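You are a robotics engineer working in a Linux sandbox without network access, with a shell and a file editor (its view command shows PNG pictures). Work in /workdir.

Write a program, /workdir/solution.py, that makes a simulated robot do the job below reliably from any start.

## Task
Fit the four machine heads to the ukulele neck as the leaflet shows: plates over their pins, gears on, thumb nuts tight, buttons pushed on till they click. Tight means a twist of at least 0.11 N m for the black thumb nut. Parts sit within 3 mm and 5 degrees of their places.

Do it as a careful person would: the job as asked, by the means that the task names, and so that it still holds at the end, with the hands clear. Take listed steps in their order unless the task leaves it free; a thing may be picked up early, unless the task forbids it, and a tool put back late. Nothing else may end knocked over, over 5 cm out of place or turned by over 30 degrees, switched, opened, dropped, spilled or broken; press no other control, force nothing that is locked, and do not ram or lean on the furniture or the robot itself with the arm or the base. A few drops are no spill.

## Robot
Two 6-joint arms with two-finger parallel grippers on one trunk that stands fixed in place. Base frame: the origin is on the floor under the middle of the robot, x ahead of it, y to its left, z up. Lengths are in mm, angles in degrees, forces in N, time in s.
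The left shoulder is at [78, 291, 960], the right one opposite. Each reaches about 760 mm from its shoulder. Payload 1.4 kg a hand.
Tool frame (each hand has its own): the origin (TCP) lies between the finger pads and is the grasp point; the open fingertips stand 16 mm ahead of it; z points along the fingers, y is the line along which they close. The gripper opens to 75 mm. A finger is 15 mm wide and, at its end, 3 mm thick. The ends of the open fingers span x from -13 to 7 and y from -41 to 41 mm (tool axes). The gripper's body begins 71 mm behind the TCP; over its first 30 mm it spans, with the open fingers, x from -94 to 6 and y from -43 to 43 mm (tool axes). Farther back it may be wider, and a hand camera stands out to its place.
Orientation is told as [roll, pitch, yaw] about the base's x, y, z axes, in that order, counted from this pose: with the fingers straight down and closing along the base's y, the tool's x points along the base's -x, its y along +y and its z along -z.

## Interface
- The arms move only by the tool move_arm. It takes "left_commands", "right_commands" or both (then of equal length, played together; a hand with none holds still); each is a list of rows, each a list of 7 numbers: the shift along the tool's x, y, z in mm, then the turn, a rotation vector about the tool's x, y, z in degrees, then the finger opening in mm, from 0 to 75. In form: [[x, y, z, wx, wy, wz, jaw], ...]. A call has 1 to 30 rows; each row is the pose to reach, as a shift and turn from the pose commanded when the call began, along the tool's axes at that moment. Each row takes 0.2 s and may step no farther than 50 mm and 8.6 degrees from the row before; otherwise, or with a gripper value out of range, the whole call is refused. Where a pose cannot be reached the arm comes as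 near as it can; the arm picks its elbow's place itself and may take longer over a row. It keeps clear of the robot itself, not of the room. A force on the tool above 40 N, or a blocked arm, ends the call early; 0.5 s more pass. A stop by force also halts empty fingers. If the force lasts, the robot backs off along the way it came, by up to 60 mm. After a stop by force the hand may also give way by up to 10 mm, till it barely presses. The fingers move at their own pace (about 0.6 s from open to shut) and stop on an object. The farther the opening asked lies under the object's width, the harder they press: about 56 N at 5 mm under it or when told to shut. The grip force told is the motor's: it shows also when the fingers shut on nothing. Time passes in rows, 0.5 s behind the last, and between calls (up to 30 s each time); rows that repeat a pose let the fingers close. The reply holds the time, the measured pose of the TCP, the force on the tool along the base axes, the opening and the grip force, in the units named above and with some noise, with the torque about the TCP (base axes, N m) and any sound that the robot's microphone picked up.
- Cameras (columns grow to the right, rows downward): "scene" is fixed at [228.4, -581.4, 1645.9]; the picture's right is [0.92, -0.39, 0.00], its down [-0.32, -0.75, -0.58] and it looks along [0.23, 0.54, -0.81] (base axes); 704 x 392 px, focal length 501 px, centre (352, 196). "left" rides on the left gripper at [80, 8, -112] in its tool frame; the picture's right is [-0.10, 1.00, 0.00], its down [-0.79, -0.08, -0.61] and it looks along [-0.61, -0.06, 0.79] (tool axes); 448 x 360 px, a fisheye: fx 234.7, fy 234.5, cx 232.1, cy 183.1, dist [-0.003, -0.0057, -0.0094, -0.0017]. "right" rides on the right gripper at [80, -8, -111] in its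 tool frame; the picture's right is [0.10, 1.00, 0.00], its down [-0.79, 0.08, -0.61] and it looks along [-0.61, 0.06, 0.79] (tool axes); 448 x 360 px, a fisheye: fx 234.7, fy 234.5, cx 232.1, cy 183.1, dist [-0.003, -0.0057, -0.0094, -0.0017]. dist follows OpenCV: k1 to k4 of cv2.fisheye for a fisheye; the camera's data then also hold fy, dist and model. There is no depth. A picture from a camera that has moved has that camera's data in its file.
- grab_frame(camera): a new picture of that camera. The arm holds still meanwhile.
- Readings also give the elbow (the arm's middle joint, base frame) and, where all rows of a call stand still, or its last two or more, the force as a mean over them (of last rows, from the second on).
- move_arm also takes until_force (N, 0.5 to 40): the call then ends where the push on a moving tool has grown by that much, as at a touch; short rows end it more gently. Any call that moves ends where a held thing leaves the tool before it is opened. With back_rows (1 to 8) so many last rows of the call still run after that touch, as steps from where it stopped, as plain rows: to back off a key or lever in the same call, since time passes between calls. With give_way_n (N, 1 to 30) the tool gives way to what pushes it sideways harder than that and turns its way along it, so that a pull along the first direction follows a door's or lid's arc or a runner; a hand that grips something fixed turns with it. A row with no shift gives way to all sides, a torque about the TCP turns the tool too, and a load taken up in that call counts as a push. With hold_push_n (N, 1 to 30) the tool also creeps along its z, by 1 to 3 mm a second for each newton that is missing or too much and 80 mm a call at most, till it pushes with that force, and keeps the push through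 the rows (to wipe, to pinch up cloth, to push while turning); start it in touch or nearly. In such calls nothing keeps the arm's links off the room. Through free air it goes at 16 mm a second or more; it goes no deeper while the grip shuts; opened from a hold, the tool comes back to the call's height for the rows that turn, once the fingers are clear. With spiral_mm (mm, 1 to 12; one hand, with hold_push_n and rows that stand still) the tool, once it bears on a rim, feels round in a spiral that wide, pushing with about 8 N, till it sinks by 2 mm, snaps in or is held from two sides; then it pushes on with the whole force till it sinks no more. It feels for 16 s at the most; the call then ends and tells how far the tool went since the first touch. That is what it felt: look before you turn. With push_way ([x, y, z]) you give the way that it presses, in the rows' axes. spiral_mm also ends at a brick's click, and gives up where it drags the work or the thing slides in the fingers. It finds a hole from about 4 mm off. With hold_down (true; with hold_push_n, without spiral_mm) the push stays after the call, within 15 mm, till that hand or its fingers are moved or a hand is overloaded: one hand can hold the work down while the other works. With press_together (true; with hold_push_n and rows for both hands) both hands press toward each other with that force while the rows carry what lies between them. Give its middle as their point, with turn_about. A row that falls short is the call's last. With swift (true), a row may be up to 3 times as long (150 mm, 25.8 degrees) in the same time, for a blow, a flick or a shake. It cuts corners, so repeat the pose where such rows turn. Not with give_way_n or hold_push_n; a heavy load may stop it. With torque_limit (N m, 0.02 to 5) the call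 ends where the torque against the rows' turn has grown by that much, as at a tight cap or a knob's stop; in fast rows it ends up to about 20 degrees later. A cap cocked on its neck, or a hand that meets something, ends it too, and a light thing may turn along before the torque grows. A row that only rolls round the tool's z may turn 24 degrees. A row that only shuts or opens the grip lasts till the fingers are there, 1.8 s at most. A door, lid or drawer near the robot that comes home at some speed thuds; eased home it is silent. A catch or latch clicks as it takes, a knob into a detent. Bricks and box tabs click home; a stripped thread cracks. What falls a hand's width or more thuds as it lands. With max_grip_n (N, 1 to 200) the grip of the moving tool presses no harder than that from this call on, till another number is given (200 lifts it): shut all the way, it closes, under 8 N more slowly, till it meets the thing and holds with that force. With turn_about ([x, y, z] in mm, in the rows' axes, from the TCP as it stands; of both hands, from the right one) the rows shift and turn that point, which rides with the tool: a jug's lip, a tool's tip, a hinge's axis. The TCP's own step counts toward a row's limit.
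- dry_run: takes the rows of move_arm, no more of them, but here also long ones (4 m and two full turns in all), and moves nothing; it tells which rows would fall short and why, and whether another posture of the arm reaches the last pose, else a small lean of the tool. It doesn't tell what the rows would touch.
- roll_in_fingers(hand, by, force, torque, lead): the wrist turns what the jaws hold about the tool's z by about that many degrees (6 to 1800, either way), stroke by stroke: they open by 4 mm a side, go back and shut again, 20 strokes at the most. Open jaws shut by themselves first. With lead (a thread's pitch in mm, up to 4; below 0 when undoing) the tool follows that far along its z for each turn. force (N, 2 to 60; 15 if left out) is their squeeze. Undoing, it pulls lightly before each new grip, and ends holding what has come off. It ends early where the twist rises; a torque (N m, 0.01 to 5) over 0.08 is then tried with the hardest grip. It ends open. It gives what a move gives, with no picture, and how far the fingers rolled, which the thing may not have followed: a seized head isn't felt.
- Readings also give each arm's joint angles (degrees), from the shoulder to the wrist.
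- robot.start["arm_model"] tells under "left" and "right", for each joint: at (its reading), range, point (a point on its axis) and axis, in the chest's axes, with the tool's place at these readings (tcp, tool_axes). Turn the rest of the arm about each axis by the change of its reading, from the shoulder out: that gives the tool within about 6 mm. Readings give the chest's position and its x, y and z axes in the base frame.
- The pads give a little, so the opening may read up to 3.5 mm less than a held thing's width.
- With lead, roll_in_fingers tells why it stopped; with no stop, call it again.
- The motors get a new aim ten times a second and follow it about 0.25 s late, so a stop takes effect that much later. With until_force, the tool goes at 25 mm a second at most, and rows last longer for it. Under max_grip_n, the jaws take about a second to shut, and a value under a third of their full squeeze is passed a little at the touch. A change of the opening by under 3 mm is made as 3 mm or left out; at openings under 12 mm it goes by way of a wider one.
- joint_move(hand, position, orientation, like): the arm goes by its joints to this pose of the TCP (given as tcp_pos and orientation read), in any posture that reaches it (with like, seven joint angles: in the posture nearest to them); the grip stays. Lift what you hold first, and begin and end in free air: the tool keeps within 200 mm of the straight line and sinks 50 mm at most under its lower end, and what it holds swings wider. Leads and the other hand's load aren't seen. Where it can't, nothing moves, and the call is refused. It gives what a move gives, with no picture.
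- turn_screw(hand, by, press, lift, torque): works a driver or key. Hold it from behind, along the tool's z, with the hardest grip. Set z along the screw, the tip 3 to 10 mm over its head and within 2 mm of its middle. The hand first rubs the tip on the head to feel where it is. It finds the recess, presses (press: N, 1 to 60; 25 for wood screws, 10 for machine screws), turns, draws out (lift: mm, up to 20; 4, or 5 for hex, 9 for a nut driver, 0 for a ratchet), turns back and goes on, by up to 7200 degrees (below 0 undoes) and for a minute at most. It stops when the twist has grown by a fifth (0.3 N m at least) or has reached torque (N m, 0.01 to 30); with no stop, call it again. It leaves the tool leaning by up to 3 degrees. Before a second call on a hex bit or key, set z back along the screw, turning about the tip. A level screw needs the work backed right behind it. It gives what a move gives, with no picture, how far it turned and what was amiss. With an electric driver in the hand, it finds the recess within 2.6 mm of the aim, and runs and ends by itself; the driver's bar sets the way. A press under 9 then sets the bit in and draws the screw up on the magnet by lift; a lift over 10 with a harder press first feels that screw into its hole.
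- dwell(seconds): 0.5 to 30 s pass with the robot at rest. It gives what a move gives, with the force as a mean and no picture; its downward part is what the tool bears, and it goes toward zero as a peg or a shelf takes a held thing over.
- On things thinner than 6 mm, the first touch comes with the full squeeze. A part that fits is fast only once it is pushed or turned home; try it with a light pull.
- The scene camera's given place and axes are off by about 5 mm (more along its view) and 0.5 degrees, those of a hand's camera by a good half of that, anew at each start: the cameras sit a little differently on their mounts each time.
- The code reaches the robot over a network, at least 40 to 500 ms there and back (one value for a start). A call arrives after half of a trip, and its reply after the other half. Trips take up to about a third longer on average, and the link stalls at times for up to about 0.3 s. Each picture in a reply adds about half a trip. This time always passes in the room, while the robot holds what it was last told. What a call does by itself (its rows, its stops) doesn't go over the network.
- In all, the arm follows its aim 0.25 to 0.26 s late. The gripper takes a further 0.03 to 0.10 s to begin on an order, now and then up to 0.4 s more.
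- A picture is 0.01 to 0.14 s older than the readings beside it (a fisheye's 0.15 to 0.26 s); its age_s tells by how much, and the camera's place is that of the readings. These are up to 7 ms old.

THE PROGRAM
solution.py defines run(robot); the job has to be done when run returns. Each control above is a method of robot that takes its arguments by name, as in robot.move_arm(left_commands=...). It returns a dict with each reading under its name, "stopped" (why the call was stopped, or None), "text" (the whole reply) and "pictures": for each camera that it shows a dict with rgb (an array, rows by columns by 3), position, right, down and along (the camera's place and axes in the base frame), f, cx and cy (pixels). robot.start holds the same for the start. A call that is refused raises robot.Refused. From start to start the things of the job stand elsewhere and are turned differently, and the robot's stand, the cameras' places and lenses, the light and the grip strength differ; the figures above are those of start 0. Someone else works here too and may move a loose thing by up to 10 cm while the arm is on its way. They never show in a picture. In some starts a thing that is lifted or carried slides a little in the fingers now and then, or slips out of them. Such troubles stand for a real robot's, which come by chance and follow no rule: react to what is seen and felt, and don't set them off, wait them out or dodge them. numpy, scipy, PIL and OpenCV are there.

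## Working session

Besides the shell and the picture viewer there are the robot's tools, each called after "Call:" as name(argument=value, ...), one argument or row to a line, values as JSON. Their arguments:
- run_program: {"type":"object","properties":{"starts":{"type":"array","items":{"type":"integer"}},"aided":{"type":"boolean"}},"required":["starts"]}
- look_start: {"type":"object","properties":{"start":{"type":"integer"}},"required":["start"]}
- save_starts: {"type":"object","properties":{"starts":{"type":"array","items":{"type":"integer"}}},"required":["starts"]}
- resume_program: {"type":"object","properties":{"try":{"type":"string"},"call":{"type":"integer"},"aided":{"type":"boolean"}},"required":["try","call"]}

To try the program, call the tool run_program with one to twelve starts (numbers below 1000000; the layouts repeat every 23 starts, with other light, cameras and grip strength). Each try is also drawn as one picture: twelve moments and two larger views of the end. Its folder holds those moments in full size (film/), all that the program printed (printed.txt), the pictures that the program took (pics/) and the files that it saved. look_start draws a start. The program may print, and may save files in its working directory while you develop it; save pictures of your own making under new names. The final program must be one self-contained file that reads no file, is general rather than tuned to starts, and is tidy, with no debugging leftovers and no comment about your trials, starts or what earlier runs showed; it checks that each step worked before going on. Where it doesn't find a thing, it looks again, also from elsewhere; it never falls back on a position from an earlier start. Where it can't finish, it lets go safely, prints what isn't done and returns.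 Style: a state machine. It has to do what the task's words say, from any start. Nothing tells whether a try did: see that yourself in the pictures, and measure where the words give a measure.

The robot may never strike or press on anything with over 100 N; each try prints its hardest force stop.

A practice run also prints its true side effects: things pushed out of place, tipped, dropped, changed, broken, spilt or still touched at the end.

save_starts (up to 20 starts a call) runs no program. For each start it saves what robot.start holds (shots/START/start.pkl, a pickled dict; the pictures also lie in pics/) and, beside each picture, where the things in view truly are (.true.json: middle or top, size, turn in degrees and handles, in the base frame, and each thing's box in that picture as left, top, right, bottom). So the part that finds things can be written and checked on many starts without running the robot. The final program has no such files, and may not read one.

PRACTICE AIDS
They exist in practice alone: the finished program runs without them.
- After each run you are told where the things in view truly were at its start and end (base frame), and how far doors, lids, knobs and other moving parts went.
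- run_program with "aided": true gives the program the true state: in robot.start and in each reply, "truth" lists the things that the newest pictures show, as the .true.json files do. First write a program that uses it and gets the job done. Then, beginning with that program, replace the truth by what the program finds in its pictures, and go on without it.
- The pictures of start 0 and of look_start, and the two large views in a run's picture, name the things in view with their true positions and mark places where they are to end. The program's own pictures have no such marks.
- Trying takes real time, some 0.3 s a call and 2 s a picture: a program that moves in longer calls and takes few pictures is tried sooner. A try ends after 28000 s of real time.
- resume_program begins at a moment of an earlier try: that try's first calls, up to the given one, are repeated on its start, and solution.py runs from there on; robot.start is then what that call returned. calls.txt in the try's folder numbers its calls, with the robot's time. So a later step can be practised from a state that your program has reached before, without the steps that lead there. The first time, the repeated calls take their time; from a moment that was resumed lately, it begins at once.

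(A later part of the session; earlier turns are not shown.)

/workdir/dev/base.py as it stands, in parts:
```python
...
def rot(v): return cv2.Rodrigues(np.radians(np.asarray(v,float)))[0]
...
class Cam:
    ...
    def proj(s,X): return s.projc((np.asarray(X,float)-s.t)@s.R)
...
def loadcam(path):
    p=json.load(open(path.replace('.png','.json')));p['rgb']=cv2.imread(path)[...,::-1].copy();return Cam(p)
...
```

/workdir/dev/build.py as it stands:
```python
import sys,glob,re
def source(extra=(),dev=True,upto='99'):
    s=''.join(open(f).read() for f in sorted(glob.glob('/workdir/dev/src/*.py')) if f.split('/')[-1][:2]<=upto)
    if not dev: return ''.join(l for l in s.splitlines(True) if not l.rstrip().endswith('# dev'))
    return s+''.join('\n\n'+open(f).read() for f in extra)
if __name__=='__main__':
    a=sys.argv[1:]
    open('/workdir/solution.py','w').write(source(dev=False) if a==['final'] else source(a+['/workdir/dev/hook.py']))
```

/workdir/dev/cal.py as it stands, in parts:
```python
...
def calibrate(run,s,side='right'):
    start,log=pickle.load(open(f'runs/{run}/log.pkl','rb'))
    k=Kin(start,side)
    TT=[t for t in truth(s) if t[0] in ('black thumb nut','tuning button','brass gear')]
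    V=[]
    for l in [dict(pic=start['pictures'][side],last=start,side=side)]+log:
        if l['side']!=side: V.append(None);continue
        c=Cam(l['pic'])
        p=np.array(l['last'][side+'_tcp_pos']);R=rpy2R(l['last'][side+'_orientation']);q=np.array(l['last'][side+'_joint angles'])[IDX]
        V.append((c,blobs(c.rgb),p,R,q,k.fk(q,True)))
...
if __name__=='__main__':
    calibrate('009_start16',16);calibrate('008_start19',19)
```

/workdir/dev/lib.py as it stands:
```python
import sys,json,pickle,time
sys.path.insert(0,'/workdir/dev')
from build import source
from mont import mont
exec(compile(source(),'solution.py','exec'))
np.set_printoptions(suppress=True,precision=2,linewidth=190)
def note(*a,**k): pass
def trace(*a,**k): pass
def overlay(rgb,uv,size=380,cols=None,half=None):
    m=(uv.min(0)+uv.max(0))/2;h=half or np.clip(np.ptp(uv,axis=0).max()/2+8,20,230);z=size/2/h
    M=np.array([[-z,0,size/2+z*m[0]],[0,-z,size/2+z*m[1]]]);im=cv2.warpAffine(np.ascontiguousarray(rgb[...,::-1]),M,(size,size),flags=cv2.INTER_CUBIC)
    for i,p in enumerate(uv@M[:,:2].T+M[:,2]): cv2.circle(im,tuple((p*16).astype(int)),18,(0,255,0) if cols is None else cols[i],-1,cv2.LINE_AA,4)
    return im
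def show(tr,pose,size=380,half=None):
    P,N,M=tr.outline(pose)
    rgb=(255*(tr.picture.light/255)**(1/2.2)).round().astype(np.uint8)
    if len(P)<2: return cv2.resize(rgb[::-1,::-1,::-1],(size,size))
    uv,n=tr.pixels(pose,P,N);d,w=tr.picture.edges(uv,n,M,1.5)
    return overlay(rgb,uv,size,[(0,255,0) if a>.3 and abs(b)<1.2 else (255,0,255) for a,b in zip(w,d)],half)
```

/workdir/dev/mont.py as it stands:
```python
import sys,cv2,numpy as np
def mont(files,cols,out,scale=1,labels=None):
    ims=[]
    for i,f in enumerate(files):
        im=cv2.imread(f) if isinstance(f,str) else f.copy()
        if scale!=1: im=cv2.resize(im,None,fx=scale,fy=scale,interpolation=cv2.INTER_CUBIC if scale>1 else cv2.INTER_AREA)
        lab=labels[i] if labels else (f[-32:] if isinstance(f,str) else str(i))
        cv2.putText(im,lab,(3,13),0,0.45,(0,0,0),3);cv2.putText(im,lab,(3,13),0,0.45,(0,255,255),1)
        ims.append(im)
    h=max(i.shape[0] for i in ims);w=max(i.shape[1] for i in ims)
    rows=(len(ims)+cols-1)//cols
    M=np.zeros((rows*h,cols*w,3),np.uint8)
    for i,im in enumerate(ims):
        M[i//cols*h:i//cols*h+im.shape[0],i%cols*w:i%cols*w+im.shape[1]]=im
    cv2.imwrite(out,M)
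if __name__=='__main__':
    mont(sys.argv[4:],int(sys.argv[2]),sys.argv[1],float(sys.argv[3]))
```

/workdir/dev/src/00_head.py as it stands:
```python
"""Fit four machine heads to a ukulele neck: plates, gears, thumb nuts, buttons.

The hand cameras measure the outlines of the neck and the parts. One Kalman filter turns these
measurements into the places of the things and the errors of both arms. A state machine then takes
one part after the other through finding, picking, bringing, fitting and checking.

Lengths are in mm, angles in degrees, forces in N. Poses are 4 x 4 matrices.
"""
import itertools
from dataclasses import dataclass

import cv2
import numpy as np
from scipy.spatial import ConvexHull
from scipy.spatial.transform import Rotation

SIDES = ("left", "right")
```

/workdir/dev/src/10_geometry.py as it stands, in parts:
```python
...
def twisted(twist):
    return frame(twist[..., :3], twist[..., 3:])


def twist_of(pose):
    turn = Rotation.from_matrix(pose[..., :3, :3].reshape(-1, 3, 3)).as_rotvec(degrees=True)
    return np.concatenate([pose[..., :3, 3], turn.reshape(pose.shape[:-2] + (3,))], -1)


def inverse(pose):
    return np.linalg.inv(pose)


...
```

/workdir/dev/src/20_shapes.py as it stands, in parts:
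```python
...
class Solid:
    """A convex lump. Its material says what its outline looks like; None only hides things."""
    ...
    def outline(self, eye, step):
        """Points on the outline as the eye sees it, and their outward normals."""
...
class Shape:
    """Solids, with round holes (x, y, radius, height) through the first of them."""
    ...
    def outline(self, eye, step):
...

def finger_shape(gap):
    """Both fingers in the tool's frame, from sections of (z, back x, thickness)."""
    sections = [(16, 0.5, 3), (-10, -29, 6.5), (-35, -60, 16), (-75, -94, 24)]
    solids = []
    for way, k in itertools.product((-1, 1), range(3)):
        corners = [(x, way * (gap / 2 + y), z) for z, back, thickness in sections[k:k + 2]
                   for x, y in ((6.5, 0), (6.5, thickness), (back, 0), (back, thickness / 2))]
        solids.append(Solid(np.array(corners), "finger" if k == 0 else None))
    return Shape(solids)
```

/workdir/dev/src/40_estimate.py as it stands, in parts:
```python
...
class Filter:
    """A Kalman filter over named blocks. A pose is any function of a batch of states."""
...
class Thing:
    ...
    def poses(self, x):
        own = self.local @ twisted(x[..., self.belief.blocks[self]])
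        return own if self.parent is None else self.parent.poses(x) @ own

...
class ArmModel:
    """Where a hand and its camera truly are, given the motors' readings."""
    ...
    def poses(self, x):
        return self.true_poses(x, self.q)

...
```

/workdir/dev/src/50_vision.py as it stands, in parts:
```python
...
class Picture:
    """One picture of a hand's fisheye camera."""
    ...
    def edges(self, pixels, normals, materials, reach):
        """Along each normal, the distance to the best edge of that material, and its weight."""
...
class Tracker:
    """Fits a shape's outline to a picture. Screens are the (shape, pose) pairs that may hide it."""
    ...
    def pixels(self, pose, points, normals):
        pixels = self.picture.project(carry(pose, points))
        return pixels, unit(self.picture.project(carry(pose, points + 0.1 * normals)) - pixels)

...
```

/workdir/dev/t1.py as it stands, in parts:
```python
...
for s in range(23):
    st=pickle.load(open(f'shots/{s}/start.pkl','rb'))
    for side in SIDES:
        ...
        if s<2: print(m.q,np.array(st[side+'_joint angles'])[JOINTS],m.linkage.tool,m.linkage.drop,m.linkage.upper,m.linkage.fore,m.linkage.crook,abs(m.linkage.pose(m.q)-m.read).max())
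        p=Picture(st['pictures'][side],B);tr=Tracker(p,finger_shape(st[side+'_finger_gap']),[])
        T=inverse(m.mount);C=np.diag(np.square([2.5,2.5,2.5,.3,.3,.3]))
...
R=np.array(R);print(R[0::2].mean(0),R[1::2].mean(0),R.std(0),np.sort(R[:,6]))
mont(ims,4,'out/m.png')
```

```bash
cd /workdir && cat > dev/t2.py <<'E'
from lib import *
from scipy.optimize import least_squares
B=np.array([.2,.43,4.8]);V=[]
def shape(x,gap):
    tip,front,lean=x[:3];zs=[tip,13,7,-10];solids=[]
    sec=[(z,front+lean*(16-z)/26,b,t) for z,b,t in zip(zs,x[3:7],x[7:11])]+[(-35,front+lean*2,-60,16)]
    for way in(-1,1):
      for lo,hi in((0,4),(3,5)):
        c=[(xx,way*(gap/2+y),z) for z,fr,back,th in sec[lo:hi] for xx,y in((fr,0),(fr,th),(back,0),(back,th/2))]
        solids.append(Solid(np.array(c),'finger' if lo==0 else None))
    return Shape(solids)
x0=np.array([16,6.5,0,0.5,-5,-12,-28,3,3.2,4,7.]);sg=np.array([.7,.7,.7,3,4,4,4,.5,1,1,1])
for s in list(range(23))+[37,41]:
    st=pickle.load(open(f'shots/{s}/start.pkl','rb'))
    for side in SIDES:
        m=ArmModel(Filter(),st,side);V.append([(Picture(st['pictures'][side],B),75.),inverse(m.mount),[]])
for run in('008_start19','009_start16'):
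    st,log=pickle.load(open(f'runs/{run}/log.pkl','rb'));m=ArmModel(Filter(),st,'right')
    ex=[(Picture(l['pic'],B),l['last']['right_finger_gap']) for l in log if l['tag'] in('30','75')]
    print(run,[e[1] for e in ex])
    if ex: V.append([ex[0],inverse(m.mount),ex[1:]])
C=np.diag(np.square([2.5,2.5,2.5,.3,.3,.3]));x=x0.copy();poses=[v[1] for v in V]
def dist(sh,p,T,uv,n):
    P,N,M=Tracker(p,sh,[]).outline(T) if 0 else sh.outline(inverse(T)[:3,3],.3)
    q,nn=Tracker(p,sh,[]).pixels(T,P,N);i=np.linalg.norm(uv[:,None]-q[None],axis=2).argmin(1)
    return ((q[i]-uv)*nn[i]).sum(1)
for it in range(5):
    H=np.diag(1/sg**2);g=(x-x0)/sg**2;rs=[];cache={}
    for vi,(first,T0,more) in enumerate(V):
        T=poses[vi]=Tracker(first[0],shape(x,first[1]),[]).fit(poses[vi],T0,C,(9,6,4,2) if it==0 else (2,1.5)).pose
        Js=[];r_=[];w_=[]
        for p,gap in [first]+more:
            if gap not in cache: cache[gap]=[shape(x,gap)]+[shape(x+.1*e,gap) for e in np.eye(11)]
            shs=cache[gap];tr=Tracker(p,shs[0],[]);P,N,M=tr.outline(T);uv,n=tr.pixels(T,P,N);d,w=p.edges(uv,n,M,2.5);uv=uv+n*d[:,None]
            r=dist(shs[0],p,T,uv,n)
            J=[(dist(s_,p,T,uv,n)-r)/.1 for s_ in shs[1:]]+[(dist(shs[0],p,T@twisted(.1*e),uv,n)-r)/.1 for e in np.eye(6)]+[r*0+1]
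            Js.append(np.clip(np.array(J).T,-4,4));r_.append(r);w_.append(w/(1+(r/.6)**2)/.6**2*(5 if more else 1))
        J=np.vstack(Js);r=np.concatenate(r_);w=np.concatenate(w_);rs.append(r[w>1])
        A=J.T@(J*w[:,None]);b=J.T@(w*r);A[11:17,11:17]+=inverse(C);A[17,17]+=1/.15**2;b[11:17]+=inverse(C)@twist_of(inverse(T0)@T)
        K=A[:11,11:]@inverse(A[11:,11:]);H+=A[:11,:11]-K@A[11:,:11];g+=b[:11]-K@b[11:]
    x=x-np.linalg.solve(H,g);print(x,np.median(abs(np.concatenate(rs))).round(3))
print(np.sqrt(np.diag(inverse(H))))
R=np.array([twist_of(inverse(v[1])@T) for v,T in zip(V,poses)]);print(R.mean(0),R.std(0))
ims=[show(Tracker(p,shape(x,gap),[]),poses[-1],470) for p,gap in [V[-1][0]]+V[-1][2]]
st,log=pickle.load(open(f'runs/009_start16/log.pkl','rb'))
for l in log:
    if l['tag']=='fing' and len(ims)<6: ims.append(cv2.resize(l['pic']['rgb'][::-1,::-1,::-1],None,fx=1.3,fy=1.3))
mont(ims,3,'out/m.png')
E
python3 dev/t2.py
```

```text
008_start19 [30.0, 75.0]
009_start16 [29.9, 75.0]
[ 16.13   6.56   0.28  -0.7   -7.68 -13.26 -25.48   3.02   3.2    4.     7.34] 0.255
[ 15.98   6.63   0.32  -1.93  -7.33 -13.09 -25.11   3.     3.2    3.85   7.32] 0.118
[ 16.04   6.54   0.38  -3.55  -7.3  -13.25 -25.18   3.03   3.2    4.12   7.3 ] 0.111
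[ 16.25   6.58   0.39  -3.8   -7.42 -13.4  -25.24   3.04   3.2    4.     7.34] 0.107
[ 16.38   6.51   0.35  -4.17  -7.67 -13.64 -25.44   3.01   3.2    4.     7.37] 0.109
[0.21 0.21 0.13 0.31 0.33 0.26 0.23 0.04 1.   1.   0.11]
[-0.38 -0.8   0.29  0.07 -0.   -0.01] [2.15 2.08 2.27 0.1  0.05 0.1 ]
```

View /workdir/out/m.png

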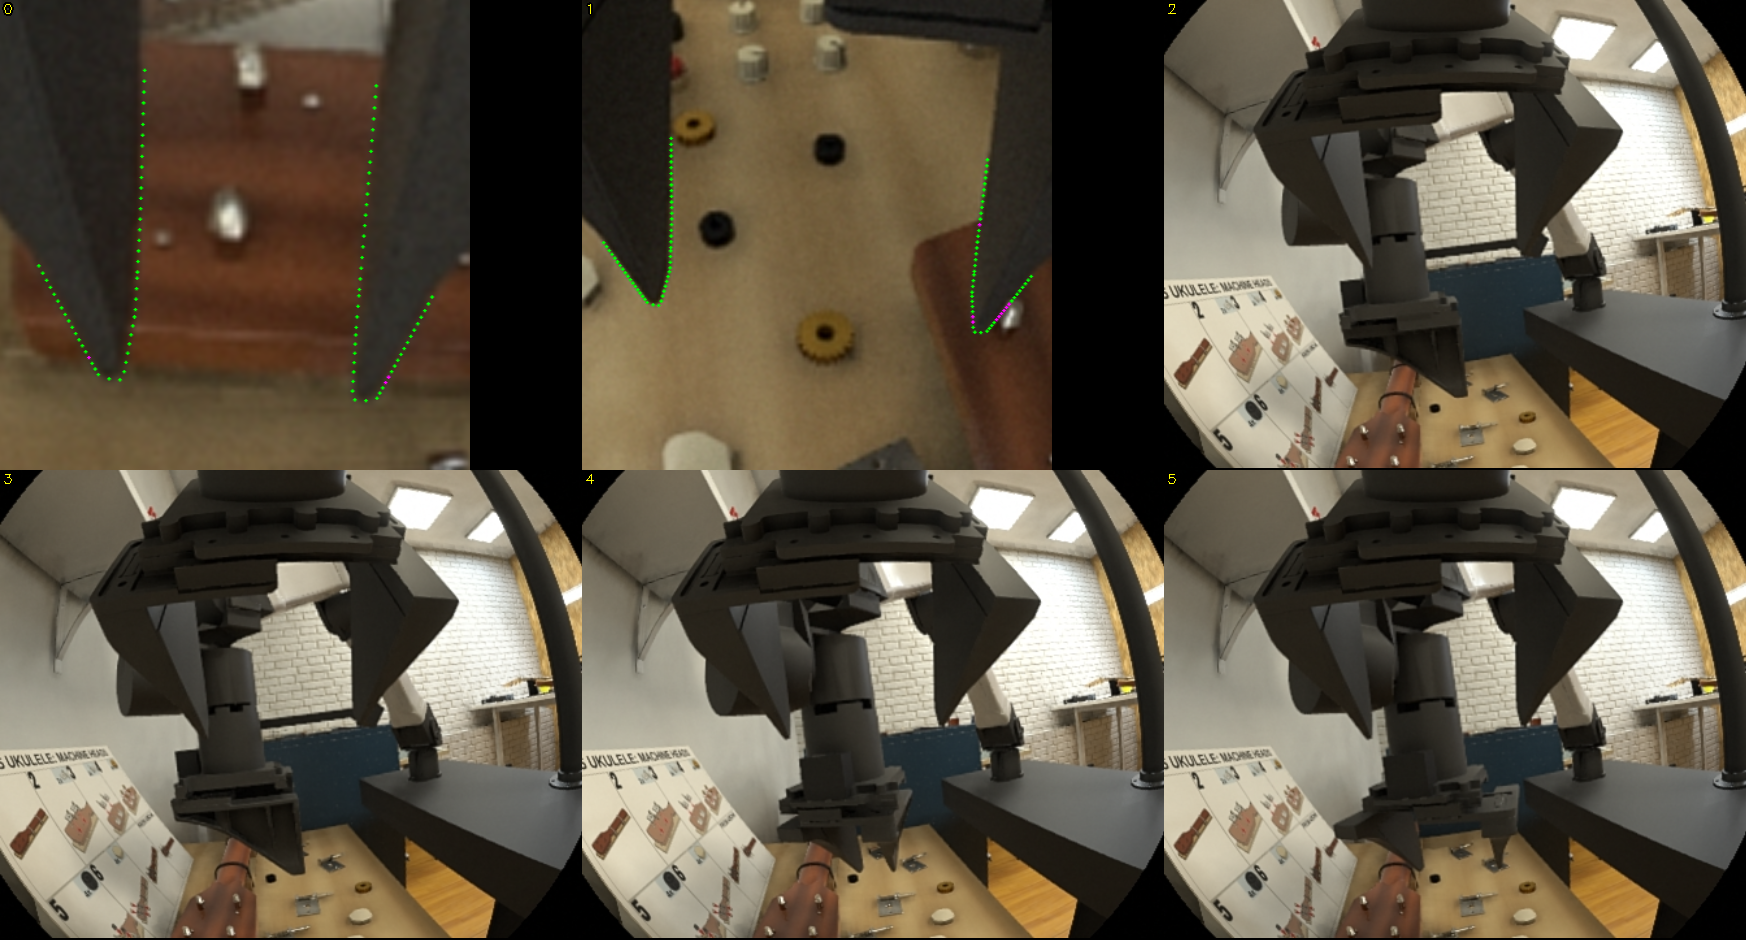

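```bash
cd /workdir && python3 - <<'E'
p='dev/src/20_shapes.py';s=open(p).read()
a=s.index('def finger_shape')
s=s[:a]+'''@functools.cache
def finger_shape(gap):
    """Both fingers in the tool's frame, from sections of (z, back x, thickness)."""
    pieces = [([(16.3, -4, 3), (7, -13.5, 4.5), (-10, -25.4, 7.35)], "finger"),
              ([(-10, -25.4, 7.35), (-35, -62, 17)], None), ([(-35, -62, 17), (-55, -94, 24), (-75, -94, 30)], None)]
    solids = []
    for way, (sections, material) in itertools.product((-1, 1), pieces):
        corners = [(x, way * (gap / 2 + y), z) for z, back, thickness in sections
                   for x, y in ((6.7, 0), (6.7, thickness), (back, 0), (back, thickness / 2))]
        solids.append(Solid(np.array(corners), material))
    return Shape(solids)
'''
open(p,'w').write(s)
p='dev/src/00_head.py';s=open(p).read()
s=s.replace('import itertools','import functools\nimport itertools');open(p,'w').write(s)
E
cat > dev/t2.py <<'E'
import sys;sys.path.insert(0,'dev')
from base import *
from scipy.optimize import least_squares
np.set_printoptions(suppress=True,precision=1)
for s in (18,15,11,2,0,5,13,20):
    c=loadcam(f'shots/{s}/pics/000_scene.png')
    cv2.imwrite(f'out/s{s}.png',c.rgb[...,::-1])
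from mont import mont
mont([cv2.resize(cv2.imread('out/s18.png')[20:260,290:620],None,fx=2.8,fy=2.8,interpolation=cv2.INTER_CUBIC),cv2.resize(cv2.imread('out/s15.png')[0:260,360:690],None,fx=2.8,fy=2.8,interpolation=cv2.INTER_CUBIC)],2,'out/m.png')
E
python3 dev/t2.py; rm out/s*.png
```

```text
(no output)
```

View /workdir/out/m.png

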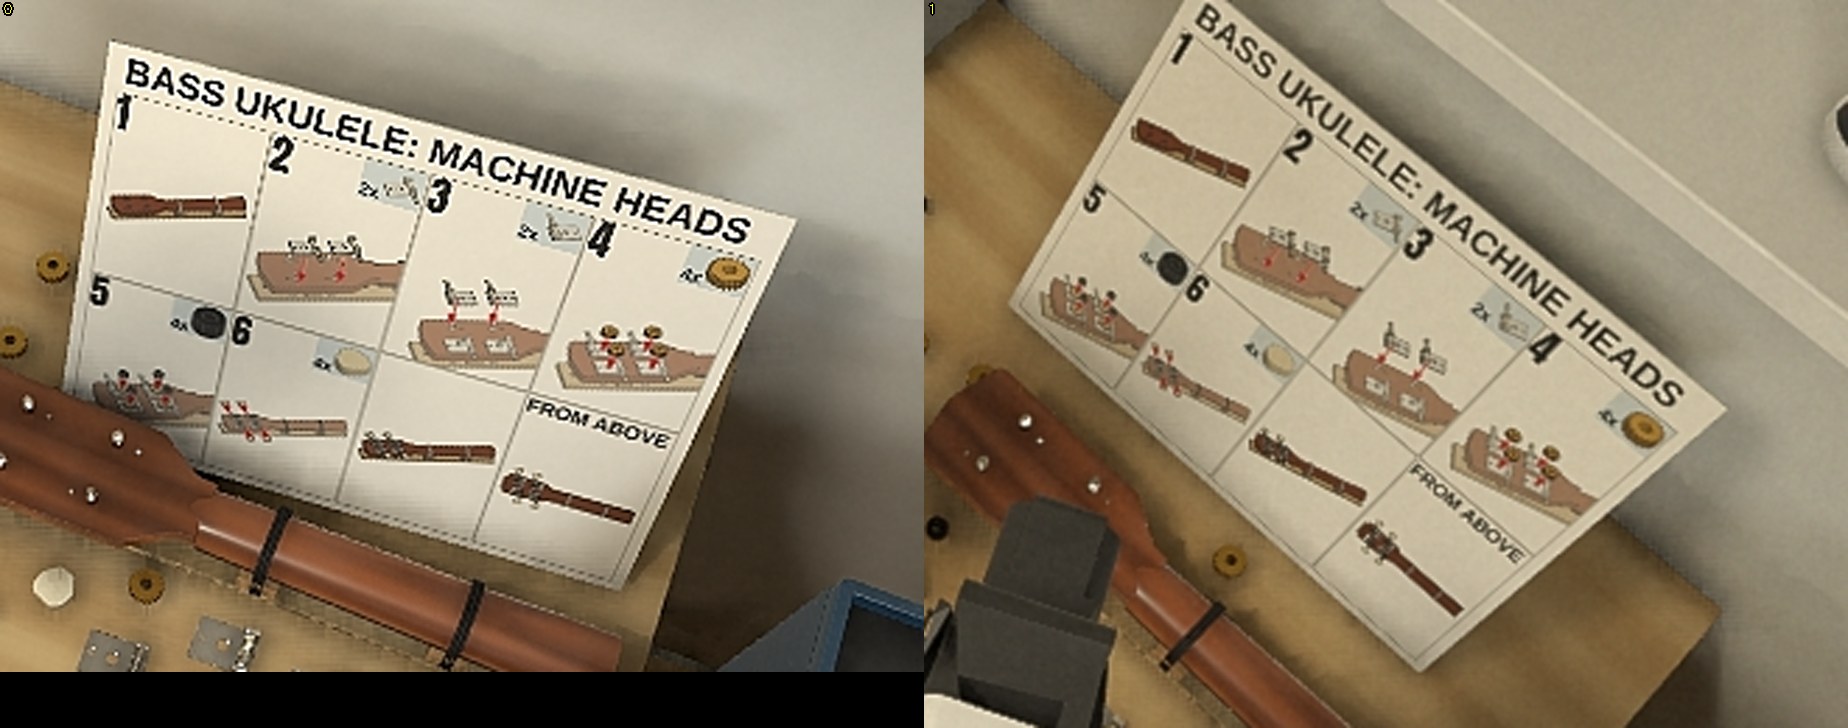

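```bash
cd /workdir && cat > dev/t2.py <<'E'
import sys;sys.path.insert(0,'dev')
from base import *
from scipy.optimize import least_squares
np.set_printoptions(suppress=True,precision=1)
D={18:({'TL':(110,42),'TR':(797,219),'BR':(623,591)},(63,385),(290,20),[500,150,45]),15:({'BL':(85,304),'BR':(497,672),'TR':(804,408)},(262,0),(360,0),[650,-150,0])}
def f(x):
    W,H,lean=x[:3];r=[]
    for i,(s,(C,e,o,_)) in enumerate(D.items()):
        c=loadcam(f'shots/{s}/pics/000_scene.png');px=lambda p:(np.array(p)+.5)/2.8-.5+o
        X,Y,yaw=x[3+3*i:6+3*i]
        def P(k): return c.proj(np.array([X,Y,740])+rot([0,0,yaw])@np.array([H*np.sin(np.radians(lean))*(k[0]=='T'),W/2*(1 if k[1]=='L' else -1),H*np.cos(np.radians(lean))*(k[0]=='T')]))
        for k,p in C.items(): r+=list(P(k)-px(p))
        a,b=P('BL'),P('TL');n=(b-a)[::-1]*[1,-1];r.append((px(e)-a)@n/np.linalg.norm(n))
    return np.array(r)
r=least_squares(f,[390,280,20,*D[18][3],*D[15][3]]);print(r.x,r.fun)
E
python3 dev/t2.py
```

```text
[ 421.9  300.2   30.4  645.8  194.8   50.3  646.4 -119.1   -0.8] [ 0.2  0.2 -0.7  0.3 -0.4 -0.4  1.  -0.4 -0.6 -0.1  0.7  0.9 -0.  -0.6]
```

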